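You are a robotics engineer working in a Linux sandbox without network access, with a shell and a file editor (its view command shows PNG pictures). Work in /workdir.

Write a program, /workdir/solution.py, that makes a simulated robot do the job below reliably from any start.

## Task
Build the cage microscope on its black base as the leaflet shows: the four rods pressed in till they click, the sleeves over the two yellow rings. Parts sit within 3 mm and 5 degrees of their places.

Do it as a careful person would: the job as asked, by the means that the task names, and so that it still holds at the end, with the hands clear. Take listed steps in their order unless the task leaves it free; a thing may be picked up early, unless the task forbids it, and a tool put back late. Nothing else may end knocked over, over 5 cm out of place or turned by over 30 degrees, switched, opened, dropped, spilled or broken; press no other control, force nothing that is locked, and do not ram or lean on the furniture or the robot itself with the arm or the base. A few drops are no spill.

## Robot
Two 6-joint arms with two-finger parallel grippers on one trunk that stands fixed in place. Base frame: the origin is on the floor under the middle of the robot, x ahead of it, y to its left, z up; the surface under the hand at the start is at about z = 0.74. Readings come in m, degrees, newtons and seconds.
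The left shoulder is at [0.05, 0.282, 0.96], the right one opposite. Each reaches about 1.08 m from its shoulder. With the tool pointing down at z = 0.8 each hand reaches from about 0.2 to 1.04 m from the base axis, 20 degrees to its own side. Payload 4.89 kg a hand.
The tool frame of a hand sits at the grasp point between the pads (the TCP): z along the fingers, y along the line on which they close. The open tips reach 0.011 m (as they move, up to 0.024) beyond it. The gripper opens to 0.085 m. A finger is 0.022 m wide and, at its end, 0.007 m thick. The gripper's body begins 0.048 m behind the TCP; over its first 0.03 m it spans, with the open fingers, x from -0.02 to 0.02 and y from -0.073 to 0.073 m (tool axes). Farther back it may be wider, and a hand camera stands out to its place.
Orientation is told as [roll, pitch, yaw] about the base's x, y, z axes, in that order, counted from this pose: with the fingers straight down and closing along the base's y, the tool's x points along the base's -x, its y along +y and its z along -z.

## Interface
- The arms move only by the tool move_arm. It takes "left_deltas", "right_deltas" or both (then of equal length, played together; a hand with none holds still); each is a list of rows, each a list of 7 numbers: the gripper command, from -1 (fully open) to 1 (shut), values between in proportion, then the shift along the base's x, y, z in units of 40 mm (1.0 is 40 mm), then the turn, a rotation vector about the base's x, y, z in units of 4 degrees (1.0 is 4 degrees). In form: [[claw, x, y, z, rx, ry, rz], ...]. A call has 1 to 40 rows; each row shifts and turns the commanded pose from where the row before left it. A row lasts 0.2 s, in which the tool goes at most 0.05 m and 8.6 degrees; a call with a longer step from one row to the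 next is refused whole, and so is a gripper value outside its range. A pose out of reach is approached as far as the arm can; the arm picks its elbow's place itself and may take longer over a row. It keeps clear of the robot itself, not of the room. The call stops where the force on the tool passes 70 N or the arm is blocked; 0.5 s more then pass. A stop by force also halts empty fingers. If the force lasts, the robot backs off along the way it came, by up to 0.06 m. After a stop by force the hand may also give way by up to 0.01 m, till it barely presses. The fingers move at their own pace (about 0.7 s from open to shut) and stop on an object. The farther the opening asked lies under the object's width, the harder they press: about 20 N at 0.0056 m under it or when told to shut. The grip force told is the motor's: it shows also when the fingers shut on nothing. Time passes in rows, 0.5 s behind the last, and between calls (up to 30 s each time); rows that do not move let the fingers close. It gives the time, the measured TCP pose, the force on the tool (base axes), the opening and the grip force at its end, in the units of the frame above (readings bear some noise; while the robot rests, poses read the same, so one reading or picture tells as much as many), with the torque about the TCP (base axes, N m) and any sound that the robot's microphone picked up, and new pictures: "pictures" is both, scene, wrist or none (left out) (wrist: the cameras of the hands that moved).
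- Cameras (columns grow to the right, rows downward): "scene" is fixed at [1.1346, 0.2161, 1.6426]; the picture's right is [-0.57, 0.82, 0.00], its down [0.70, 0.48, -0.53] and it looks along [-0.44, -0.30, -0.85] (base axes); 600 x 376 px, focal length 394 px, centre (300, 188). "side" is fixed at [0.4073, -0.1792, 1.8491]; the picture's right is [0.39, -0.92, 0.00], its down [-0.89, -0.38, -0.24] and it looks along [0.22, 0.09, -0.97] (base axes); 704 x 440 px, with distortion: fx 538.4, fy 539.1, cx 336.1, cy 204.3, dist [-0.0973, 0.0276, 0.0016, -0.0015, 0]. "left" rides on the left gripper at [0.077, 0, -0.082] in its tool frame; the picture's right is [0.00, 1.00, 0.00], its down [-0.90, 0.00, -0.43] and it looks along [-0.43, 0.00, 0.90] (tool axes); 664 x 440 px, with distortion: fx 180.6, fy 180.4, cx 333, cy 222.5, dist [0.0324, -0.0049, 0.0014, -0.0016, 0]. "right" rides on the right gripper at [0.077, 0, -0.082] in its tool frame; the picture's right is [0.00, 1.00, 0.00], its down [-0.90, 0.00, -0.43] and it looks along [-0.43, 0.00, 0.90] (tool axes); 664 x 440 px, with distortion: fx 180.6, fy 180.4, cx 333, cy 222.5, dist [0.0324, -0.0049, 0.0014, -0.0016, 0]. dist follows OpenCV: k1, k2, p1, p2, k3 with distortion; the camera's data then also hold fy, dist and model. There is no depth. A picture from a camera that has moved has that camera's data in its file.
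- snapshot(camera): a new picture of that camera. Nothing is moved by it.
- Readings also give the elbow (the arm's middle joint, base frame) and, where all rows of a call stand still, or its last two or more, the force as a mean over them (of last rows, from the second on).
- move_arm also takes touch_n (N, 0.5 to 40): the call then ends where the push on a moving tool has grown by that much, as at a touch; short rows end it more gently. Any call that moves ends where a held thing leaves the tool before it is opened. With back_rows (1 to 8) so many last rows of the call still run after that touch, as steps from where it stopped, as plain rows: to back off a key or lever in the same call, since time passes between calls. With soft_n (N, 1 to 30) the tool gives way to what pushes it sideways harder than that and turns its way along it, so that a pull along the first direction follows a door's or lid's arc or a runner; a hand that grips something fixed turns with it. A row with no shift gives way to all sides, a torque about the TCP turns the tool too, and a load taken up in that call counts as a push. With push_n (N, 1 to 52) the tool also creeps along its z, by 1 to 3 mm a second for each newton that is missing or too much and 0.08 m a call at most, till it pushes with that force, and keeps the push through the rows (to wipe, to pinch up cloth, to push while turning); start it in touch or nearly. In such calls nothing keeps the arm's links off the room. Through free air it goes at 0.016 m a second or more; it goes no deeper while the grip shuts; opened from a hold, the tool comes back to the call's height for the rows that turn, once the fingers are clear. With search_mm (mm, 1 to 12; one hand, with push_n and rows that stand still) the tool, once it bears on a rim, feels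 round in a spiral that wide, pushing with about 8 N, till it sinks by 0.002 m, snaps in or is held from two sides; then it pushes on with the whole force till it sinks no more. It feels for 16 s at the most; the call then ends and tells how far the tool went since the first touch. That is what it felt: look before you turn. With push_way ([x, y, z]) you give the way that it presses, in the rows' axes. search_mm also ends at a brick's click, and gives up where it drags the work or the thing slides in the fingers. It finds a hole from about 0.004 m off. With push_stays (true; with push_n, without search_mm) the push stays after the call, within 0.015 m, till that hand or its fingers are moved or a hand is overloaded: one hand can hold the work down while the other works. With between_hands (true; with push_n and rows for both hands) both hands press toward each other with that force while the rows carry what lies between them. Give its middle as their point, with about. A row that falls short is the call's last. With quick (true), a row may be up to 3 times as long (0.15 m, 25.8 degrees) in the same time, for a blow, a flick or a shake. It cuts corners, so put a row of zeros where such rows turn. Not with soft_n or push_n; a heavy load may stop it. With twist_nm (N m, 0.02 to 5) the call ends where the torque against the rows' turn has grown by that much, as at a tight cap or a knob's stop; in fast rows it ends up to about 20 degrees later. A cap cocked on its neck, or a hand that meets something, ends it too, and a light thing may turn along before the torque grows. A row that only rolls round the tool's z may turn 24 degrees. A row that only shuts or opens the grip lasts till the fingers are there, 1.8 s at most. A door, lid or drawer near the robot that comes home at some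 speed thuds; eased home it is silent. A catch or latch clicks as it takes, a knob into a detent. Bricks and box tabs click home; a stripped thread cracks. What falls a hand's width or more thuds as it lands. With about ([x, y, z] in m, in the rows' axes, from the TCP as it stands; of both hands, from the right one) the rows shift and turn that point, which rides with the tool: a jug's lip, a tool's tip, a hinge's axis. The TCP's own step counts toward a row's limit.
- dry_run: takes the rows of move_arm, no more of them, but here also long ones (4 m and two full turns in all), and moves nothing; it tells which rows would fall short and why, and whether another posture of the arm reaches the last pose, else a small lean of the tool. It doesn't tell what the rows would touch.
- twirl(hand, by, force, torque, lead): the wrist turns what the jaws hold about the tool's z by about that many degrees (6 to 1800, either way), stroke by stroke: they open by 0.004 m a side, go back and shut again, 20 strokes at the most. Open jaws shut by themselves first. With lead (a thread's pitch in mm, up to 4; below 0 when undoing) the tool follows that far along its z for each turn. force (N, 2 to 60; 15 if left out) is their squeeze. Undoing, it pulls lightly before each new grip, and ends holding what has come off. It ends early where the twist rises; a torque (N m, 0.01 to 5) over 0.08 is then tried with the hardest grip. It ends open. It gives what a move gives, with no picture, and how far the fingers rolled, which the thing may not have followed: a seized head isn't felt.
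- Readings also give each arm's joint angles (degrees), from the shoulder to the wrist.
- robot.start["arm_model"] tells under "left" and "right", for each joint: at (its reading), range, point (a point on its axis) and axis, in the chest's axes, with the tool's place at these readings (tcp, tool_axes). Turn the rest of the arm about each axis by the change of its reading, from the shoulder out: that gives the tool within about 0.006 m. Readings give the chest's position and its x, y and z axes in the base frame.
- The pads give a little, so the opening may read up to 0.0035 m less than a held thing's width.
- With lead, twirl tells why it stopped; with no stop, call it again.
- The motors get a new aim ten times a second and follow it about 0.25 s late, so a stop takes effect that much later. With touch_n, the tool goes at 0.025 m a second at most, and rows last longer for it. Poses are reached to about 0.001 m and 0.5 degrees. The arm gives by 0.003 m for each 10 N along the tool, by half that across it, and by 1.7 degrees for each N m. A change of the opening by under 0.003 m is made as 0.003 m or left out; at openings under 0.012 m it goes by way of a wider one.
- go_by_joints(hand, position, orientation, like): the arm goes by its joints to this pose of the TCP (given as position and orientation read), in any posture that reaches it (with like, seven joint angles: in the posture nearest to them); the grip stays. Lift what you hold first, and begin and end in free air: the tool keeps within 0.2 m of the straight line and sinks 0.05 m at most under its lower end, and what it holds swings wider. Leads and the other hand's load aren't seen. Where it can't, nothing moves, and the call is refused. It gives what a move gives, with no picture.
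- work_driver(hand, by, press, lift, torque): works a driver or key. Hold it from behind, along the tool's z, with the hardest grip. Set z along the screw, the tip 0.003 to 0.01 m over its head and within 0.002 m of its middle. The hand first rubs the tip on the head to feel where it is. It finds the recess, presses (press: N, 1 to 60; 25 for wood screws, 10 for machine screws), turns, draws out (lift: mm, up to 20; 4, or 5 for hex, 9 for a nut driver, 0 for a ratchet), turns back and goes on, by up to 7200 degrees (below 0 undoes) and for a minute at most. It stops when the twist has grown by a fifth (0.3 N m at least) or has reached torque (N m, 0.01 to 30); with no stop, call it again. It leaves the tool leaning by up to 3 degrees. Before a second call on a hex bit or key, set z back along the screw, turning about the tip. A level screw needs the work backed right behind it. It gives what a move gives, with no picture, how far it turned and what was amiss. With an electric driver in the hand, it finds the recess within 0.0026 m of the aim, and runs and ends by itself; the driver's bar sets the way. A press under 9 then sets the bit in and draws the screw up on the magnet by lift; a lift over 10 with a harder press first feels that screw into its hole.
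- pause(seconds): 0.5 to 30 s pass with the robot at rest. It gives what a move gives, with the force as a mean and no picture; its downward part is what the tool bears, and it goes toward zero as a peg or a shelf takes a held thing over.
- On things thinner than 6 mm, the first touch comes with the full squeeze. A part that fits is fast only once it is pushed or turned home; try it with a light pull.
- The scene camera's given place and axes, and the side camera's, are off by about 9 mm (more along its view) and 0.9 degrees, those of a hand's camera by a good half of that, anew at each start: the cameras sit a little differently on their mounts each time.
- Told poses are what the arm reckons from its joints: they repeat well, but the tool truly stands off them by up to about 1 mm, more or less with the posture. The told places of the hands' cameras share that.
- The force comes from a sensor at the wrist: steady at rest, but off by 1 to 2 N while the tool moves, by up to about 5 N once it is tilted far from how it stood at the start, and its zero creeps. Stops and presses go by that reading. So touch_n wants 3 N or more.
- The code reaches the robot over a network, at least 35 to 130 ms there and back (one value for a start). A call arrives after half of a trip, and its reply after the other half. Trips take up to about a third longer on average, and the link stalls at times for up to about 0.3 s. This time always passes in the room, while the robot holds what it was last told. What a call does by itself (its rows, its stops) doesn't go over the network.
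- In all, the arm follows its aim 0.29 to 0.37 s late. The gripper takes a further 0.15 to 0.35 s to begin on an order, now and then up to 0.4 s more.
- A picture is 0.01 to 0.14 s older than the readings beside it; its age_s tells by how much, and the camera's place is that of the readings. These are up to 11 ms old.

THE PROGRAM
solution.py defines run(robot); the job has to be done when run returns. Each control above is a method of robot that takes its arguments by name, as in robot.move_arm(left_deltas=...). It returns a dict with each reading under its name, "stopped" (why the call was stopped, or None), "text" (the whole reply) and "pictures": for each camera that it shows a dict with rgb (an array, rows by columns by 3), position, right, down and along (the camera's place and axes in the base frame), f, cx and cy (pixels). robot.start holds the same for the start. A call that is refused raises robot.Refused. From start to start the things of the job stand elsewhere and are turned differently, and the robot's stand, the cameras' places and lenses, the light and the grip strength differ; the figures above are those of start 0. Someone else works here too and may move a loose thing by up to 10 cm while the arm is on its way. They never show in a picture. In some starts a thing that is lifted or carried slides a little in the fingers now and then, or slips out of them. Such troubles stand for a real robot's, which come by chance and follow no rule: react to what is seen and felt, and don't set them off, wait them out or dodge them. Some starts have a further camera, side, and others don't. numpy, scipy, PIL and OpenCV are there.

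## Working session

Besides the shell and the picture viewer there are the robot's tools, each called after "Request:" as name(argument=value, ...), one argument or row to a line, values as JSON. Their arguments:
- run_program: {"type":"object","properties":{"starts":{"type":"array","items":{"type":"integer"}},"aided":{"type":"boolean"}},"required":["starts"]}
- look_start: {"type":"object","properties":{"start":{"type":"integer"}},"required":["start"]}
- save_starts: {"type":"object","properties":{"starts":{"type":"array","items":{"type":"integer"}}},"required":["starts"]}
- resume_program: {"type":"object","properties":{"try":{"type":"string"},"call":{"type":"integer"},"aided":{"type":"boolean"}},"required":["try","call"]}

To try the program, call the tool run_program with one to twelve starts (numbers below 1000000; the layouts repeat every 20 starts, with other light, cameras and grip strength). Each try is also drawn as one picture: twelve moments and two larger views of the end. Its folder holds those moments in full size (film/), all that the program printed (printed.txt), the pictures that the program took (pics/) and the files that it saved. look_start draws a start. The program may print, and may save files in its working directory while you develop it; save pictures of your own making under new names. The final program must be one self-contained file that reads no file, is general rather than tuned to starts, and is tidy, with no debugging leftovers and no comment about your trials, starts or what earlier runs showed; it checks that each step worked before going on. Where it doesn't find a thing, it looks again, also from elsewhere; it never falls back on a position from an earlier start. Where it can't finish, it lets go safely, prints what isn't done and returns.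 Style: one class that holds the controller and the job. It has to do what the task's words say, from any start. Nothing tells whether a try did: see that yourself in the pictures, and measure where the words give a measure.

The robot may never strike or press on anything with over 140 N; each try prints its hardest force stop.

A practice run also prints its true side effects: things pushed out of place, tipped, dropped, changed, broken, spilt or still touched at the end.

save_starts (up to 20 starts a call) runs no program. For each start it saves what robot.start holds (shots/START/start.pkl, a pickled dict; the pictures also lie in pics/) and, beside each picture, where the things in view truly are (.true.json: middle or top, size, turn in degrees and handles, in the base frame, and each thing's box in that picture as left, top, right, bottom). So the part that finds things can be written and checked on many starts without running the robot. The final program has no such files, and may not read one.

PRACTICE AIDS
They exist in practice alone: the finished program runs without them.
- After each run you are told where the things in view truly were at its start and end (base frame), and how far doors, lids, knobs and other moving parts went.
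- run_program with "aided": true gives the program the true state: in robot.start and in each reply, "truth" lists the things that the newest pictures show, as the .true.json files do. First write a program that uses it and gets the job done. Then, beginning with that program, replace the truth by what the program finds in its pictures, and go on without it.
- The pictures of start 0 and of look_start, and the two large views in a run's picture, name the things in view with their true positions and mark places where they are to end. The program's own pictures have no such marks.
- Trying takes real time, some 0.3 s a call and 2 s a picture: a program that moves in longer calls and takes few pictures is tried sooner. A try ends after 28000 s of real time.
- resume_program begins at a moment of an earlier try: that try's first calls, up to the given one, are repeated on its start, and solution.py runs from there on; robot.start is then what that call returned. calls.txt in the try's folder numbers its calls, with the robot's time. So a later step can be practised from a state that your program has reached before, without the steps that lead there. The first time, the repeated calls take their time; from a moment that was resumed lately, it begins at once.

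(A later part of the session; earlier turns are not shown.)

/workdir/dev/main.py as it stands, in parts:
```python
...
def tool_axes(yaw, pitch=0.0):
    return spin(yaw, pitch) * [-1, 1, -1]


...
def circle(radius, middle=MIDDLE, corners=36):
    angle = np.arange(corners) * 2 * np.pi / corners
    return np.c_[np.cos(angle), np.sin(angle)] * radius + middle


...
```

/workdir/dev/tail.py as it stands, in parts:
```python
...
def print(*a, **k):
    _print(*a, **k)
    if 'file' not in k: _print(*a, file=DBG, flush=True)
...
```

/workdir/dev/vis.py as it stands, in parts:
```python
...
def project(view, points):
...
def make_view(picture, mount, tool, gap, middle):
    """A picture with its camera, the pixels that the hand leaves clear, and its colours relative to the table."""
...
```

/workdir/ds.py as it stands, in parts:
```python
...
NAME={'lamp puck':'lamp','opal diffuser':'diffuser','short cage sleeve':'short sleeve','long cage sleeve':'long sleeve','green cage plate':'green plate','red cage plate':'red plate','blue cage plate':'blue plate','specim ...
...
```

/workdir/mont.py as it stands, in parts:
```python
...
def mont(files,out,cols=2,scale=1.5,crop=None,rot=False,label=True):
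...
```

View /workdir/runs/020_start27/film.png

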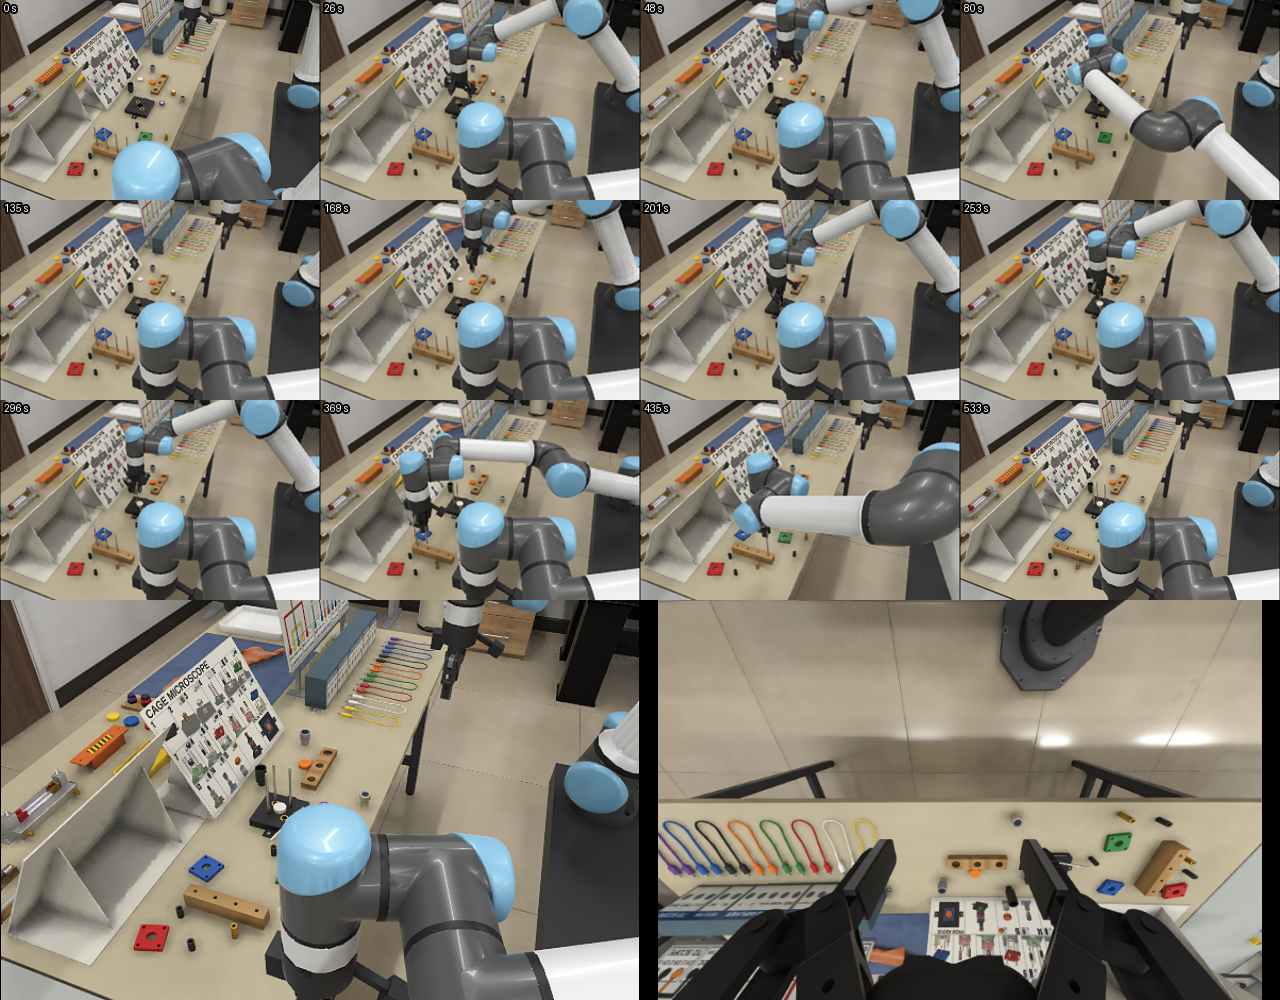

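```bash
cd /workdir && for s in 37 28; do echo == $s; grep -v "down\|snap" runs/020_start$s/dbg.txt | cut -c1-200 | tail -22; done; grep -B3 -A8 Setback runs/020_start26/dbg.txt | cut -c1-200; cat mont.py; sed -n 1,60p ds.py
```

```text
== 37
[333 t666 r]   in after 0 [ 0.4 -0.2] [ 0.  -0.  46.1]
[346 t685 r] picked long sleeve [583.2  -0.2 740.    0. ] [0. 0.] [ 0.3 -0.  44.3] 13.6
[352 t694 r]   in after 0 [0.2 0.6] [ 0.3 -0.  44.3]
[364 t716 r] picked long sleeve [ 756.8 -508.5  740.    -1. ] [ -1. -20.] [24.4  0.  13.7] 12.5
Setback: the fingers missed the long sleeve.
[381 t748 r] stock {} [('draw tube', 'l', [647.0, -317.0, 79.0], 0.9), ('long sleeve', 'l', [587.0, -281.0, 346.0], 0.62)]
[381 t748 r] did recover [ 710.9 -291.   902.9]
[388 t761 r] picked long sleeve [ 588.9 -281.6  740.   349.6] [-10.4   0. ] [24.3 -0.  19.4] 12.5
Setback: the fingers missed the long sleeve.
[405 t790 r] stock {} [('draw tube', 'l', [647.0, -317.0, 79.0], 0.87), ('long sleeve', 'l', [588.0, -286.0, 31.0], 0.62)]
[405 t790 r] did recover [ 711.9 -264.1  903.5]
Setback: the fingers missed the long sleeve.
[420 t820 r] stock {} [('draw tube', 'l', [647.0, -317.0, 79.0], 0.89), ('long sleeve', 'l', [586.0, -287.0, 43.0], 0.61)]
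[420 t820 r] did recover [ 701.6 -282.6  902.5]
Setback: the fingers missed the long sleeve.
[435 t845 r] stock {} [('draw tube', 'l', [647.0, -317.0, 79.0], 0.88), ('long sleeve', 'l', [588.0, -287.0, 213.0], 0.6)]
[435 t845 r] did recover [ 699.4 -282.2  902.7]
Setback: the fingers missed the long sleeve.
[450 t869 r] stock {} [('draw tube', 'l', [647.0, -317.0, 79.0], 0.91), ('long sleeve', 'l', [588.0, -290.0, 31.0], 0.56)]
[450 t869 r] did recover [ 692.5 -290.7  903. ]
Stopped: the long sleeve could not be fitted. Not done: long sleeve, blue plate, draw tube, eyepiece, cover
cpu 63
== 28
[292 t620 r] stock {'cell': 1} []
[310 t678 r] stock {'cell': 1} []
Setback: no cell is to be seen.
[317 t706 r] stock {'cell': 1} []
[317 t706 r] did recover [ 899.4 -140.9  902.6]
[335 t748 r] stock {'cell': 1} []
[353 t806 r] stock {'cell': 1} []
Setback: no cell is to be seen.
[360 t834 r] stock {'cell': 1} []
[360 t834 r] did recover [ 899.2 -141.3  902.7]
[378 t875 r] stock {'cell': 1} []
[396 t930 r] stock {'cell': 1} []
Setback: no cell is to be seen.
[403 t958 r] stock {'cell': 1} []
[403 t958 r] did recover [ 898.3 -141.   903.2]
[421 t1000 r] stock {'cell': 1} []
[439 t1059 r] stock {'cell': 1} []
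Setback: no cell is to be seen.
[446 t1087 r] stock {'cell': 1} []
[446 t1087 r] did recover [ 899.8 -141.1  903.1]
Stopped: the cell could not be fitted. Not done: cell, short sleeve, short sleeve, red plate, objective, long sleeve, long sleeve, blue plate, draw tube, eyepiece, cover
cpu 214
[255 t531 r]   down True 0.8 [ 1.1  0.7 -0.6]
[266 t547 r] picked cell [ 652.9 -363.2  740.     0. ] [0. 0.] [-0.4  0.  34.4] 26.8
[272 t557 r]   down True 3.5 [ 2.5 -0.7 -0.6]
Setback: the cell sticks above its seat.
[277 t570 r]   down True 3.2 [0.5 0.1 0.6]
[279 t573 r] did set_down [704.3 -49.8 814.4]
[279 t573 r] did recover [704.3 -49.8 814.4]
[287 t583 r] picked cell [705.3 -49.9 740.    0. ] [0. 0.] [ 0.2 -0.  34.7] 26.8
[293 t592 r]   down False 0.9 [1.5 0.2 0.3]
[304 t608 r] picked short sleeve [610.5  39.1 740.    0. ] [0. 0.] [ 0.6 -0.  34.5] 13.7
[312 t623 r]   in after 2 [0.3 0.5] [ 0.6 -0.  34.5]
[314 t630 r]   down False -0.2 [ 0.2 -0.7  0.3]
--
[432 t859 r] picked long sleeve [890.2  39.3 740.    0. ] [  0. -20.] [ 9.5  0.  42.2] 13.9
[436 t872 r]   down True 7.9 [ 0.  -1.4  0.2]
[438 t875 r] did set_down [834.6 -23.2 820.4]
Setback: the long sleeve is not where it was.
[450 t893 r] stock {} [('long sleeve', 'l', [836.0, -17.0, 271.0], 0.93)]
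[450 t893 r] did recover [ 836.5  -49.4 1033.2]
[457 t906 r] picked long sleeve [836.3 -16.  740.  271.2] [-88.8   0. ] [24.1 -0.  18.6] 13.9
[470 t934 r]   down True 5.2 [0.4 1.3 0.3]
[472 t938 r] did stand_up [674.7 -12.2 852.2]
[479 t949 r] picked long sleeve [674.8 -28.8 740.    0. ] [0. 0.] [ 0.6 -0.  44.3] 13.7
[485 t958 r]   in after 0 [ 0.6 -0.1] [ 0.6 -0.  44.3]
[487 t964 r]   down False 1.7 [2.  0.7 2.2]
import sys,cv2,numpy as np,glob
def mont(files,out,cols=2,scale=1.5,crop=None,rot=False,label=True):
    ims=[]
    for f in files:
        i=cv2.imread(f) if isinstance(f,str) else f
        if crop: i=i[crop[1]:crop[3],crop[0]:crop[2]]
        if rot: i=i[::-1,::-1]
        i=cv2.resize(i,None,fx=scale,fy=scale,interpolation=cv2.INTER_CUBIC)
        if label and isinstance(f,str): cv2.putText(i,f.split('/')[-1][:-4],(4,16),0,0.55,(0,0,255),2)
        ims.append(i)
    h=max(i.shape[0] for i in ims);w=max(i.shape[1] for i in ims)
    ims=[np.pad(i,((0,h-i.shape[0]),(0,w-i.shape[1]),(0,0))) for i in ims]
    while len(ims)%cols: ims.append(ims[0]*0)
    cv2.imwrite(out,np.vstack([np.hstack(ims[r:r+cols]) for r in range(0,len(ims),cols)]))
import pickle,glob,numpy as np,cv2
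import sys; sys.path.insert(0,'/workdir/dev')
np.set_printoptions(precision=2,suppress=True,linewidth=200)
import vis
def starts(): return sorted(int(f.split('start')[1].split('/')[0]) for f in glob.glob('/workdir/runs/01[78]_start*/data.pkl'))
def data(s): return pickle.load(open(glob.glob(f'/workdir/runs/01[78]_start{s}/data.pkl')[0],'rb'))
def views(S,tags=None):
    cals=pickle.load(open('/workdir/cals.pkl','rb')); out=[]
    for s in data(S)['shots']:
        if tags and s['tag'] not in tags: continue
        m,B=cals[S,s['hand']]; v=vis.make_view(s['pic'],m,s['tool'],s['gap'],B)
        v.truth=s['truth']; v.tag=s['tag']; v.hand=s['hand']; v.base=B; v.tool=s['tool']; out.append(v)
    return out
NAME={'lamp puck':'lamp','opal diffuser':'diffuser','short cage sleeve':'short sleeve','long cage sleeve':'long sleeve','green cage plate':'green plate','red cage plate':'red plate','blue cage plate':'blue plate','specimen cell':'cell','cage objective':'objective','draw tube':'draw tube','cage eyepiece':'eyepiece','eyepiece cover':'cover'}
def overlay(v,item,half=40,S=4,dots=True):
    c=vis.contour(v,item,item.pose); px=vis.project(v,vis.placed(c.points,item.pose))[0]; m=px.mean(0).astype(int)-half
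    im=np.pad(v.rgb-6,((400,400),(400,400),(0,0)))[m[1]+400:m[1]+400+2*half,m[0]+400:m[0]+400+2*half,::-1]
    im=cv2.resize((255*(im/255)**.8).astype(np.uint8),None,fx=S,fy=S,interpolation=cv2.INTER_CUBIC)
    for p,w,k in zip(px,c.coloured,c.crisp):
        if dots and (w or k): cv2.circle(im,tuple(((p-m+.5)*S-.5).round().astype(int)),1,(0,0,255) if w else (255,255,0),-1)
    return im[::-1,::-1].copy()
```

```bash
cd /workdir && cat > lg.py <<'E'
import pickle,glob,numpy as np,cv2,sys
sys.path.insert(0,'/workdir/dev')
np.set_printoptions(precision=1,suppress=True,linewidth=200)
import vis
from mont import mont
from ds import NAME,overlay
def load(run): return pickle.load(open(glob.glob(f'/workdir/runs/{run}*/log.pkl')[0],'rb'))
def rgb(e): return cv2.imdecode(e['pic']['rgb'],1)
def view(e): return vis.make_view({**e['pic'],'rgb':rgb(e)},e['mount'],e['tool'],e['gap'],e['base'])
def bgr(e,label=True):
    im=rgb(e)[::-1,::-1,::-1].copy()
    if label: cv2.putText(im,f"{e['n']} {e['hand'][0]} {' '.join(e['tag'][-1:])}",(4,16),0,0.5,(0,0,255),1)
    return im
def crop(e,p,half=50,S=4):
    v=view(e); m=vis.project(v,np.array(p,float)).astype(int)-half
    im=np.pad(rgb(e),((600,600),(600,600),(0,0)))[m[1]+600:m[1]+600+2*half,m[0]+600:m[0]+600+2*half,::-1]
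    im=cv2.resize((255*(im/255)**.8).astype(np.uint8),None,fx=S,fy=S,interpolation=cv2.INTER_CUBIC)[::-1,::-1].copy()
    cv2.putText(im,str(e['n']),(4,16),0,0.5,(0,0,255),1); return im
def show(L,ns,cols=2,scale=1): mont([bgr(e) for e in L if e['n'] in ns],'/workdir/v/a.png',cols,scale)
if __name__=='__main__':
    L=load(sys.argv[1]); a,b=int(sys.argv[2]),int(sys.argv[3]); ns=[e['n'] for e in L if a<=e['n']<=b]; print(ns); show(L,ns,2,float(sys.argv[4]) if len(sys.argv)>4 else 1)
E
python3 lg.py 020_start27 169 180; python3 - <<'E'
from lg import *
L=load('020_start27')
for e in L:
    if 160<e['n']<180:
        print(e['n'],e['tool'][0],[(t['name'] if 'name' in t else t) for t in e['truth']][:30] if e['n']==178 else '')
e=[e for e in L if e['n']==178][0]; print(e['truth'][0])
E
```

```text
[174, 176, 178]
162 [771.5 128.3 916.3] 
164 [771.7 128.1 915.9] 
174 [ 749.  -213.3  902.7] 
176 [748.5 -73.  903. ] 
178 [ 849.  -143.6  902.9] []Traceback (most recent call last):
  File "<stdin>", line 6, in <module>
IndexError: list index out of range
```

View /workdir/v/a.png

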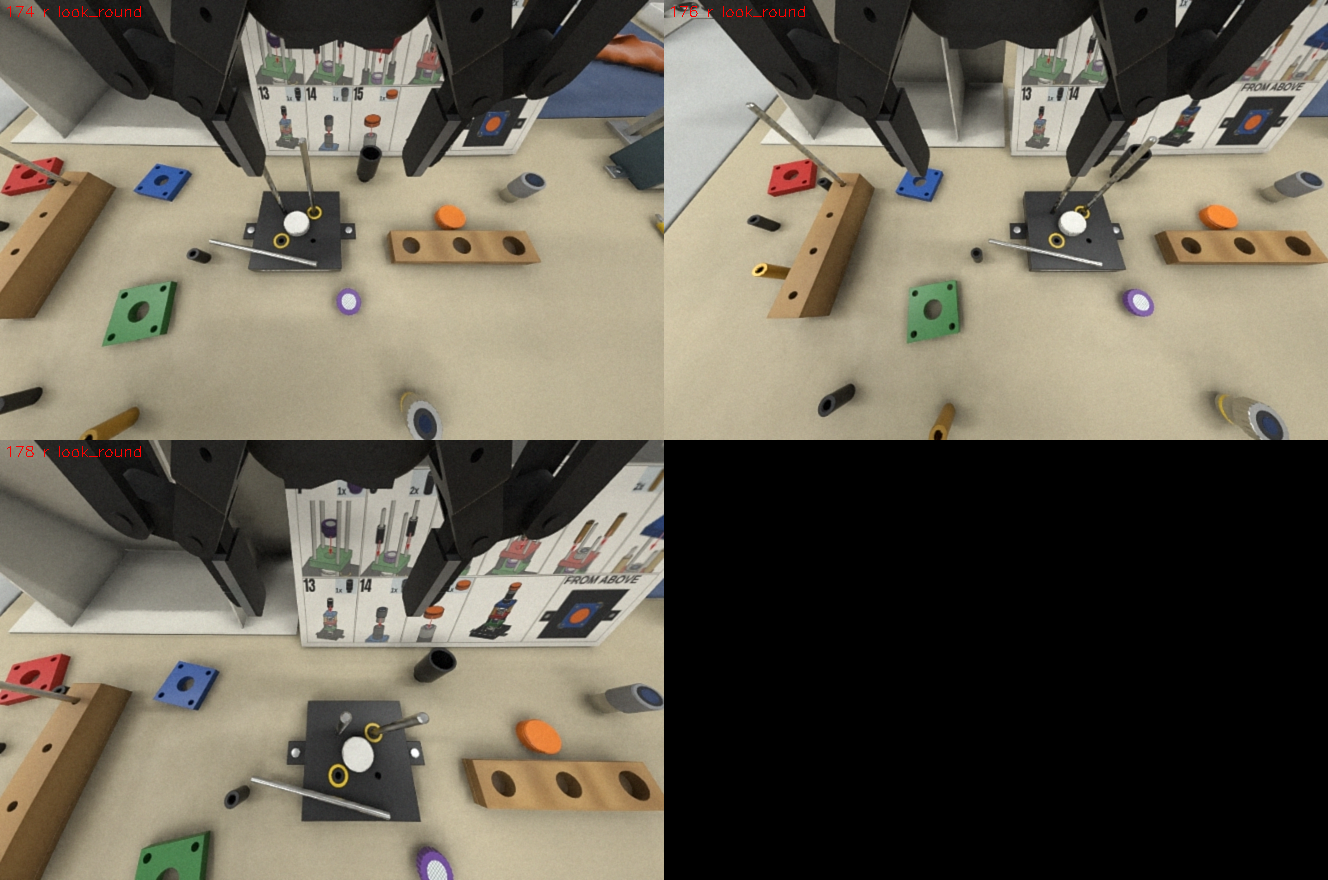

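```bash
cd /workdir && grep -v "down\|snap" runs/020_start37/dbg.txt | cut -c1-200 | head -4; grep -B2 -A4 "Setback: the fingers\|Setback: stopped" runs/020_start28/dbg.txt runs/020_start34/dbg.txt -h| cut -c1-200; python3 - <<'E'
from lg import *
L=load('020_start37')
print([ (e['n'],len(e['truth'] or [])) for e in L][:40])
e=[e for e in L if e['truth']]
print(e[0]['truth'][0] if e else None)
for t in [e for e in L if e['n']>48][0]['things']: print(t[0],t[1],t[2],round(t[4],2))
L=load('020_start20'); print([(e['n'],e['tag']) for e in L if e['n']>150])
E
sed -n '168,180p' runs/020_start20/calls.txt; ls shots/0 shots/0/pics; python3 -c "
import json,glob
d=json.load(open(glob.glob('/workdir/shots/0/pics/*scene.true.json')[0])); print(str(d)[:1500])"
```

```text
[25 t44 r] cal [-4.   5.2  2.3 -0.   0.3 -0.3] [764.8 -20.7 760.   -0.1]
[48 t91 l] cal [-0.7 -3.3 -5.   0.6 -0.1  0.1] [765.2 -21.3 760.   -0.1]
[48 t91 l] stock {} [('long sleeve', 'l', [756.0, -507.0, -4.0], 0.51)]
[56 t140 r] picked lamp [ 627.8 -144.2  740.     0. ] [0. 0.] [ 0.4  0.  41.4] 24.1
[193 t413 l]   in after 0 [-0.1  0. ] [-0.3 -0.  33.9]
[195 t421 l]   down False 0.8 [ 0.1 -0.6 -0.2]
Setback: the fingers missed the short sleeve.
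[215 t455 r] stock {} []
[215 t455 r] did recover [722.8 -85.1 903.1]
[223 t474 r] picked short sleeve [630.5   2.4 740.    0. ] [0. 0.] [-0.1  0.  34.2] 13.9
[229 t483 r]   in after 0 [0.1 0.2] [-0.1  0.  34.2]
--
[251 t533 l]   down False 1.6 [-0.1  0.   2.7]
[263 t556 r] picked cell [566.7 -89.6 740.    0. ] [0. 0.] [-0.2  0.  34.5] 26.7
Setback: stopped in row 12 (right hand): the held thing left the tool; the commanded pose is now the measured one.
[273 t571 r] stock {'cell': 1} [('long sleeve', 'u', [653.0, -62.0, 0.0], 0.48)]
[273 t571 r] did recover [822.7 -21.  903.3]
[292 t620 r] stock {'cell': 1} []
[310 t678 r] stock {'cell': 1} []
--
[48 t91 l] cal [-2.7  0.4 -3.4 -0.7  0.2  0.6] [665.2 -20.9 760.   -0. ]
[48 t91 l] stock {} [('draw tube', 'l', [729.0, 53.0, 17.0], 0.7)]
Setback: the fingers missed the lamp.
[63 t149 r] stock {} [('draw tube', 'l', [729.0, 53.0, 17.0], 0.7)]
[63 t149 r] did recover [ 873.4 -319.3  902.8]
[70 t163 r] picked lamp [ 715.4 -384.7  740.     0. ] [0. 0.] [-0.3 -0.  41.3] 23.6
[76 t174 r]   in after 0 [ 0.4 -0.1] [-0.3 -0.  41.3]
[(3, 16), (5, 16), (7, 16), (9, 16), (11, 16), (14, 16), (16, 16), (18, 16), (20, 16), (22, 16), (24, 16), (28, 16), (30, 16), (32, 16), (34, 16), (37, 16), (39, 16), (41, 16), (43, 16), (45, 16), (47, 16), (52, 16), (59, 16), (66, 16), (69, 16), (76, 16), (83, 16), (87, 16), (89, 16), (114, 16), (116, 16), (138, 16), (140, 16), (162, 16), (164, 16), (185, 16), (192, 16), (200, 16), (204, 16), (211, 16)]
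{'name': 'lamp puck', 'centre': [0.628, -0.144, 0.753], 'size': [0.024, 0.024, 0.026], 'yaw': 62.0, 'tilt': 0, 'foot_top_z': [0.74, 0.766]}
base [756. -20. 740.   0.] upright 1.0
stand [ 739.53 -229.52  740.     90.  ] upright 0.88
rack [750.9  278.06 740.     0.  ] upright 0.81
rod [683.4  278.06 746.     0.  ] upright 1.0
rod [728.4  278.06 746.     0.  ] upright 1.0
rod [773.4  278.06 746.     0.  ] upright 1.0
rod [818.4  278.06 746.     0.  ] upright 1.0
cell [ 781.51 -365.12  740.      0.  ] upright 0.96
diffuser [621.49 -81.91 740.     0.  ] upright 0.93
short sleeve [682.61  61.44 740.     0.  ] upright 0.92
short sleeve [667.93 -14.2  740.     0.  ] upright 0.91
short sleeve [846.71 -45.53 740.     0.  ] upright 0.9
blue plate [831.99  86.06 740.    27.2 ] upright 0.88
green plate [644.31 190.71 740.    56.53] upright 0.87
red plate [802.95 171.12 740.     9.47] upright 0.87
draw tube [ 655.27 -222.76  740.      0.  ] upright 0.83
cover [ 816.73 -134.58  740.      0.  ] upright 0.82
short sleeve [624.85 258.72 740.     0.  ] upright 0.81
eyepiece [ 692.33 -127.33  740.      0.  ] upright 0.81
long sleeve [583.78  -0.53 740.     0.  ] upright 0.8
objective [ 603.78 -244.26  740.      0.  ] upright 0.62
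lamp [ 627.61 -144.26  740.      0.  ] upright 0.59
long sleeve [ 755.8  -506.76  740.     -3.87] lying 0.51
[(162, ['pick_rod']), (164, ['pick_rod'])]
168 369.6 s move_arm
169 370.7 s move_arm
170 374.5 s move_arm
171 375.6 s move_arm
172 376.7 s move_arm
173 377.7 s move_arm
174 379.0 s move_arm
175 380.1 s move_arm
176 382.1 s move_arm
177 385.0 s move_arm
178 387.8 s move_arm
179 390.7 s move_arm
180 393.6 s move_arm
shots/0:
pics
start.pkl

shots/0/pics:
000_left.json
000_left.png
000_left.true.json
000_right.json
000_right.png
000_right.true.json
000_scene.json
000_scene.png
000_scene.true.json
000_side.json
000_side.png
000_side.true.json
{'time_s': 0.0, 'things': [{'name': 'lamp puck', 'centre': [0.804, -0.368, 0.753], 'size': [0.024, 0.024, 0.026], 'yaw': 24.0, 'tilt': 0, 'foot_top_z': [0.74, 0.766], 'box': [191, 168, 202, 180]}, {'name': 'opal diffuser', 'centre': [0.731, -0.004, 0.745], 'size': [0.031, 0.031, 0.011], 'yaw': 6.0, 'tilt': 0, 'foot_top_z': [0.74, 0.751], 'box': [317, 218, 329, 231]}, {'name': 'short cage sleeve', 'centre': [0.841, -0.233, 0.752], 'size': [0.014, 0.014, 0.025], 'yaw': 119.0, 'tilt': 0, 'foot_top_z': [0.74, 0.765], 'box': [222, 204, 229, 213]}, {'name': 'short cage sleeve', 'centre': [0.644, 0.25, 0.752], 'size': [0.014, 0.014, 0.025], 'yaw': -80.0, 'tilt': 0, 'foot_top_z': [0.74, 0.765], 'box': [427, 246, 436, 255]}, {'name': 'green cage plate', 'centre': [0.822, 0.097, 0.745], 'size': [0.054, 0.054, 0.01], 'yaw': -43.0, 'tilt': 0, 'foot_top_z': [0.74, 0.75], 'box': [324, 262, 352, 289]}, {'name': 'short cage sleeve', 'centre': [0.846, -0.2, 0.752], 'size': [0.014, 0.014, 0.025], 'yaw': 170.0, 'tilt': 0, 'foot_top_z': [0.74, 0.765], 'box': [230, 212, 237, 222]}, {'name': 'short cage sleeve', 'centre': [0.884, -0.021, 0.752], 'size':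 [0.014, 0.014, 0.025], 'yaw': 52.0, 'tilt': 0, 'foot_top_z': [0.74, 0.765], 'box': [278, 262, 285, 272]}, {'name': 'red cage plate', 'centre': [0.659, 0.079, 0.745], 'size': [0.054, 0.054, 0.01], 'yaw': 147.0, 'tilt': 0, 'foot_top_z': [0.74, 0.75], 'box': [352, 207, 381, 233]}, {'name': 'long cage sleeve', 'centre': [0.68, 0.233, 0.757], 'size': [0
```

View /workdir/runs/020_start20/film.png

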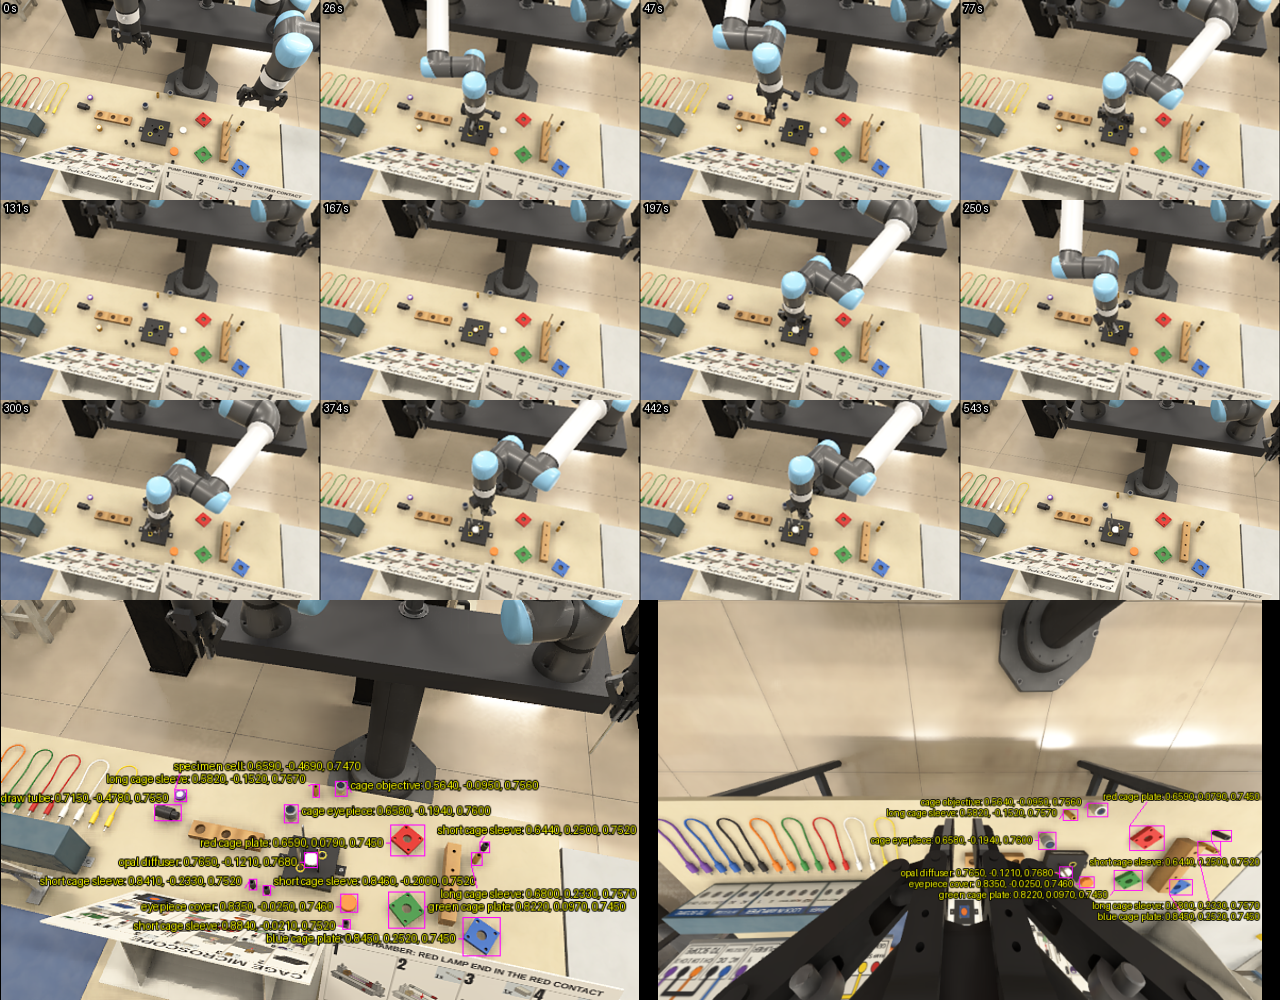

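```bash
cd /workdir && ls runs/020_start20/film runs/020_start20/pics | tail -22 | tr '\n' ' '; python3 - <<'E'
import cv2,glob
from mont import mont
fs=sorted(glob.glob('/workdir/runs/020_start20/film/*'))
ims=[cv2.imread(f) for f in fs]; print([i.shape for i in ims])
from lg import *
L=load('020_start28')
a=[crop(e,(684,-28,772),45,4) for e in L if 268<e['n']<274]
L=load('020_start37')
for e in L:
    if 4<e['n']<48 and e['hand']=='left' and e['tag'][-1:]==['survey']: a.append(crop(e,(789,378,757),45,4))
h,w=ims[-1].shape[:2]
a.append(cv2.resize(ims[-1][:int(h*.6),int(w*.75):],(240,360)))
mont(a,'/workdir/v/a.png',4,.9)
E
```

```text
088_left.json 088_left.png 096_left.json 096_left.png 107_left.json 107_left.png 112_right.json 112_right.png 114_right.json 114_right.png 142_left.json 142_left.png 144_left.json 144_left.png 167_left.json 167_left.png 169_left.json 169_left.png 193_left.json 193_left.png 195_left.json 195_left.png [(400, 640, 3), (400, 640, 3), (400, 640, 3), (400, 640, 3), (400, 640, 3), (400, 640, 3), (400, 640, 3), (400, 640, 3), (400, 640, 3), (400, 640, 3), (400, 640, 3), (400, 640, 3)]
```

View /workdir/v/a.png

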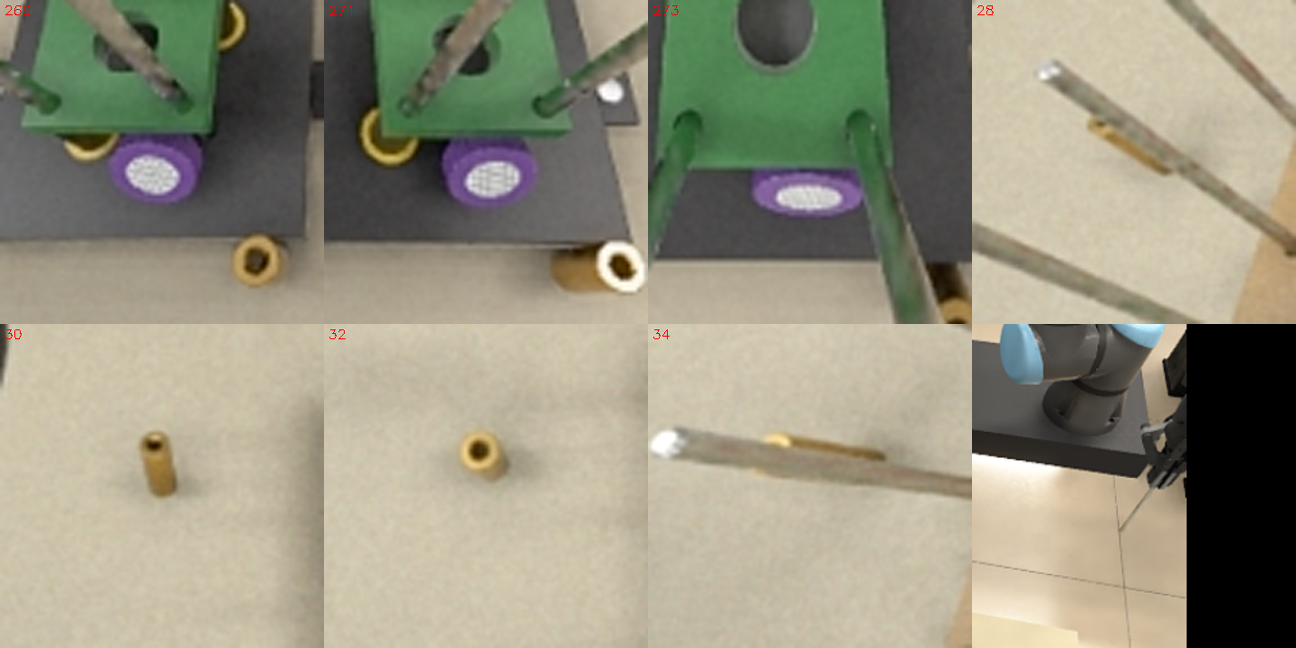

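```bash
cd /workdir && cat > solution.py <<'E'
import numpy as np, pickle
def run(robot):
    out=[]
    s=robot.start
    print(s['left_position'],s['left_orientation'],s['left_finger_gap'],s['left_ft_force'])
    for c in ('left','scene'):
        r=robot.snapshot(camera=c); out.append(r['pictures'][c])
    print([t for t in r['truth'] if 'rod' in t['name']])
    pickle.dump(out,open('o.pkl','wb'))
E
```

```text
(no output)
```

Request:
resume_program(
  try="020_start20",
  call=170,
  aided=true,
)

```text
start 20: the program ran to its end; ended at 375 s after 2 calls; force stops 0; side effects: cm rod3 is still touched; picture: runs/021_start20/film.png
truly, at the start (base frame, m): lamp puck middle [0.804, -0.368, 0.753], turned 24.0 degrees; opal diffuser middle [0.731, -0.004, 0.745], turned 6.0 degrees; short cage sleeve middle [0.841, -0.233, 0.752], turned 119.0 degrees; short cage sleeve middle [0.644, 0.25, 0.752], turned -80.0 degrees; green cage plate middle [0.822, 0.097, 0.745], turned -43.0 degrees; short cage sleeve middle [0.846, -0.2, 0.752], turned 170.0 degrees; short cage sleeve middle [0.884, -0.021, 0.752], turned 52.0 degrees; red cage plate middle [0.659, 0.079, 0.745], turned 147.0 degrees; long cage sleeve middle [0.68, 0.233, 0.757], turned 70.0 degrees; long cage sleeve middle [0.582, -0.152, 0.757], turned 22.0 degrees; blue cage plate middle [0.845, 0.252, 0.745], turned -26.0 degrees; specimen cell middle [0.659, -0.469, 0.747], turned 109.0 degrees; cage objective middle [0.564, -0.095, 0.756], turned -129.0 degrees; draw tube middle [0.715, -0.478, 0.755], turned 174.0 degrees; cage eyepiece middle [0.658, -0.194, 0.76], turned 101.0 degrees; eyepiece cover middle [0.835, -0.025, 0.746], turned -154.0 degrees
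truly, at the end (base frame, m): lamp puck middle [0.765, -0.12, 0.758], turned 24.0 degrees; opal diffuser middle [0.764, -0.121, 0.768], turned 6.0 degrees; short cage sleeve middle [0.841, -0.233, 0.752], turned 119.0 degrees; short cage sleeve middle [0.644, 0.25, 0.752], turned -80.0 degrees; green cage plate middle [0.822, 0.097, 0.745], turned -43.0 degrees; short cage sleeve middle [0.846, -0.2, 0.752], turned 170.0 degrees; short cage sleeve middle [0.884, -0.021, 0.752], turned 52.0 degrees; red cage plate middle [0.659, 0.079, 0.745], turned 147.0 degrees; long cage sleeve middle [0.68, 0.233, 0.757], turned 70.0 degrees; long cage sleeve middle [0.582, -0.152, 0.757], turned 22.0 degrees; blue cage plate middle [0.845, 0.252, 0.745], turned -26.0 degrees; specimen cell middle [0.659, -0.469, 0.747], turned 109.0 degrees; cage objective middle [0.564, -0.095, 0.756], turned -129.0 degrees; draw tube middle [0.715, -0.478, 0.755], turned 174.0 degrees; cage eyepiece middle [0.658, -0.194, 0.76], turned 101.0 degrees; eyepiece cover middle [0.835, -0.025, 0.746], turned -154.0 degrees
[0.734, -0.0909, 0.8987] [0.2, 0.0, -45.1] 0.006 [-0.2, 1.4, 0.1]
[]
```

```bash
cd /workdir && python3 - <<'E'
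from lg import *
o=pickle.load(open('runs/021_start20/o.pkl','rb'))
a=o[0]['rgb'][::-1,::-1,::-1]; b=o[1]['rgb'][:,:,::-1]
c=cv2.resize(a[20:330,250:410],None,fx=2.8,fy=2.8,interpolation=cv2.INTER_CUBIC)
d=cv2.resize(b[90:260,220:380],None,fx=5,fy=5,interpolation=cv2.INTER_CUBIC)
im=np.hstack([c[:850],d]); cv2.imwrite('v/a.png',im)
E
```

```text
(no output)
```

View /workdir/v/a.png

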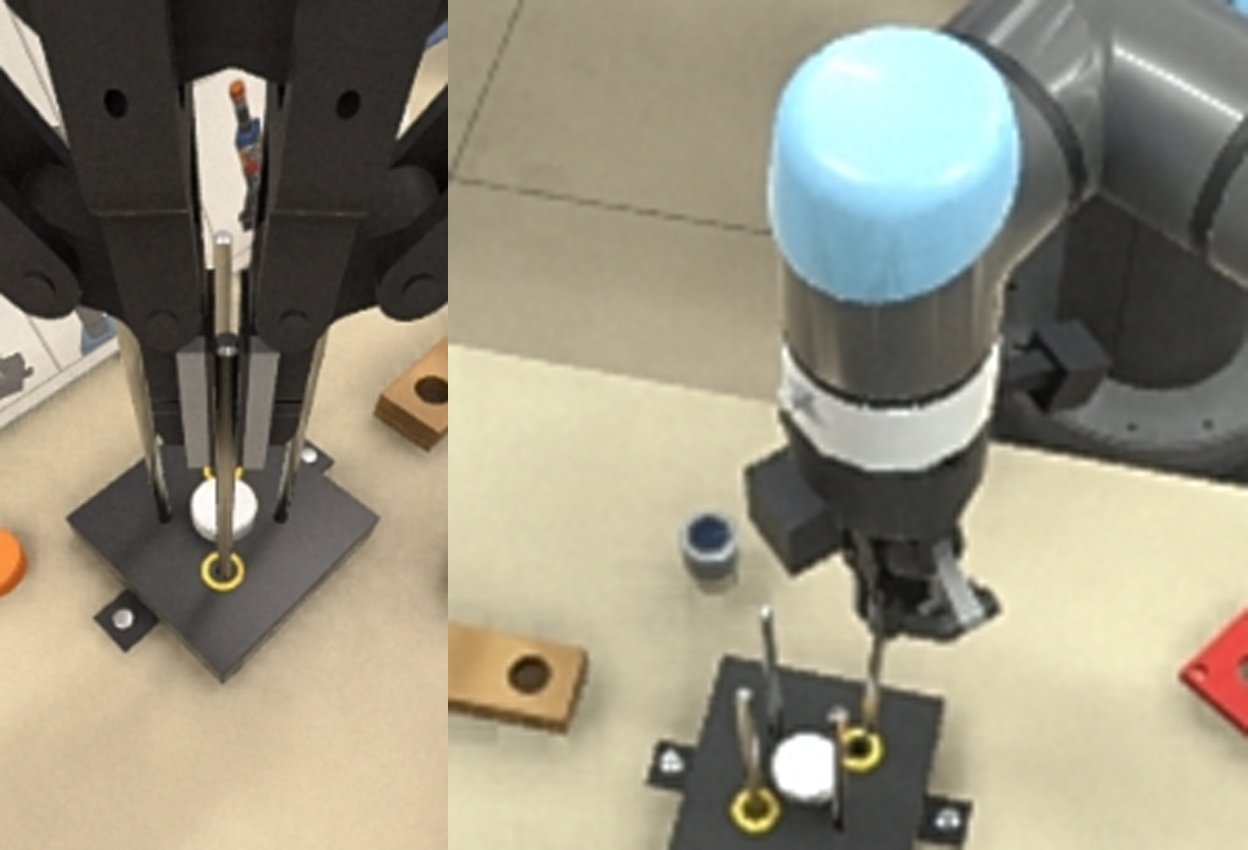

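```bash
cd /workdir && python3 - <<'E'
from lg import *
o=pickle.load(open('runs/021_start20/o.pkl','rb'))
L=load('020_start20'); e=L[-1]
T=(np.array([734.0,-90.9,898.7]),vis.tool_axes(-45.1))
v=vis.make_view(o[0],e['mount'],T,6,e['base'])
rgb=o[0]['rgb']
for z in range(-50,150,10): print(z,vis.project(v,T[0]+T[1]@[0,0,z]),end='; ')
print()
for x in (0,-20,-40,20): print(x,vis.project(v,T[0]+T[1]@[x,0,120]))
print('ring',vis.project(v,np.array([744.6,-100.7,760])),vis.project(v,np.array([784.6,-140.7,760])),vis.project(v,np.array([784.6,-140.7,880])))
im=cv2.resize(rgb[190:350,300:360,::-1],None,fx=6,fy=6,interpolation=cv2.INTER_CUBIC)
for z in range(-50,150,10):
    p=(vis.project(v,T[0]+T[1]@[0,0,z])-[300,190]+.5)*6; cv2.putText(im,f'-{z}',(int(p[0])+40,int(p[1])+4),0,.4,(0,0,255),1)
sc=o[1]; 
sv=vis.Record(origin=np.array(sc['position'])*1e3,axes=np.array([sc[k] for k in('right','down','along')]),focal=sc['f'],centre=np.array([sc['cx'],sc['cy']]),dist=sc.get('dist',np.zeros(5)))
d=cv2.resize(sc['rgb'][170:266,270:350,::-1],None,fx=10,fy=10,interpolation=cv2.INTER_CUBIC)
def dot(p,c): q=(vis.project(sv,np.array(p,float))-[270,170]+.5)*10; cv2.circle(d,(int(q[0]),int(q[1])),3,c,-1)
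for h in vis.ROD_HOLES: dot([764.6+h[0],-120.7+h[1],760],(0,0,255))
for z in range(760,900,10): dot([734,-90.9,z],(255,0,0))
cv2.imwrite('v/a.png',np.hstack([im,d]))
E
```

```text
-50 [331.6 408. ]; -40 [331.99 371.17]; -30 [332.28 343.24]; -20 [332.49 321.35]; -10 [332.66 303.7 ]; 0 [332.79 289.16]; 10 [332.9  276.97]; 20 [333.   266.59]; 30 [333.07 257.64]; 40 [333.14 249.84]; 50 [333.2  242.99]; 60 [333.25 236.91]; 70 [333.29 231.48]; 80 [333.33 226.61]; 90 [333.37 222.21]; 100 [333.4  218.21]; 110 [333.43 214.57]; 120 [333.46 211.23]; 130 [333.48 208.16]; 140 [333.5  205.33]; 
0 [333.46 211.23]
-20 [333.45 226.26]
-40 [333.44 240.17]
20 [333.46 194.91]
ring [333.94 216.01] [333.94 251.78] [333.77 335.24]
```

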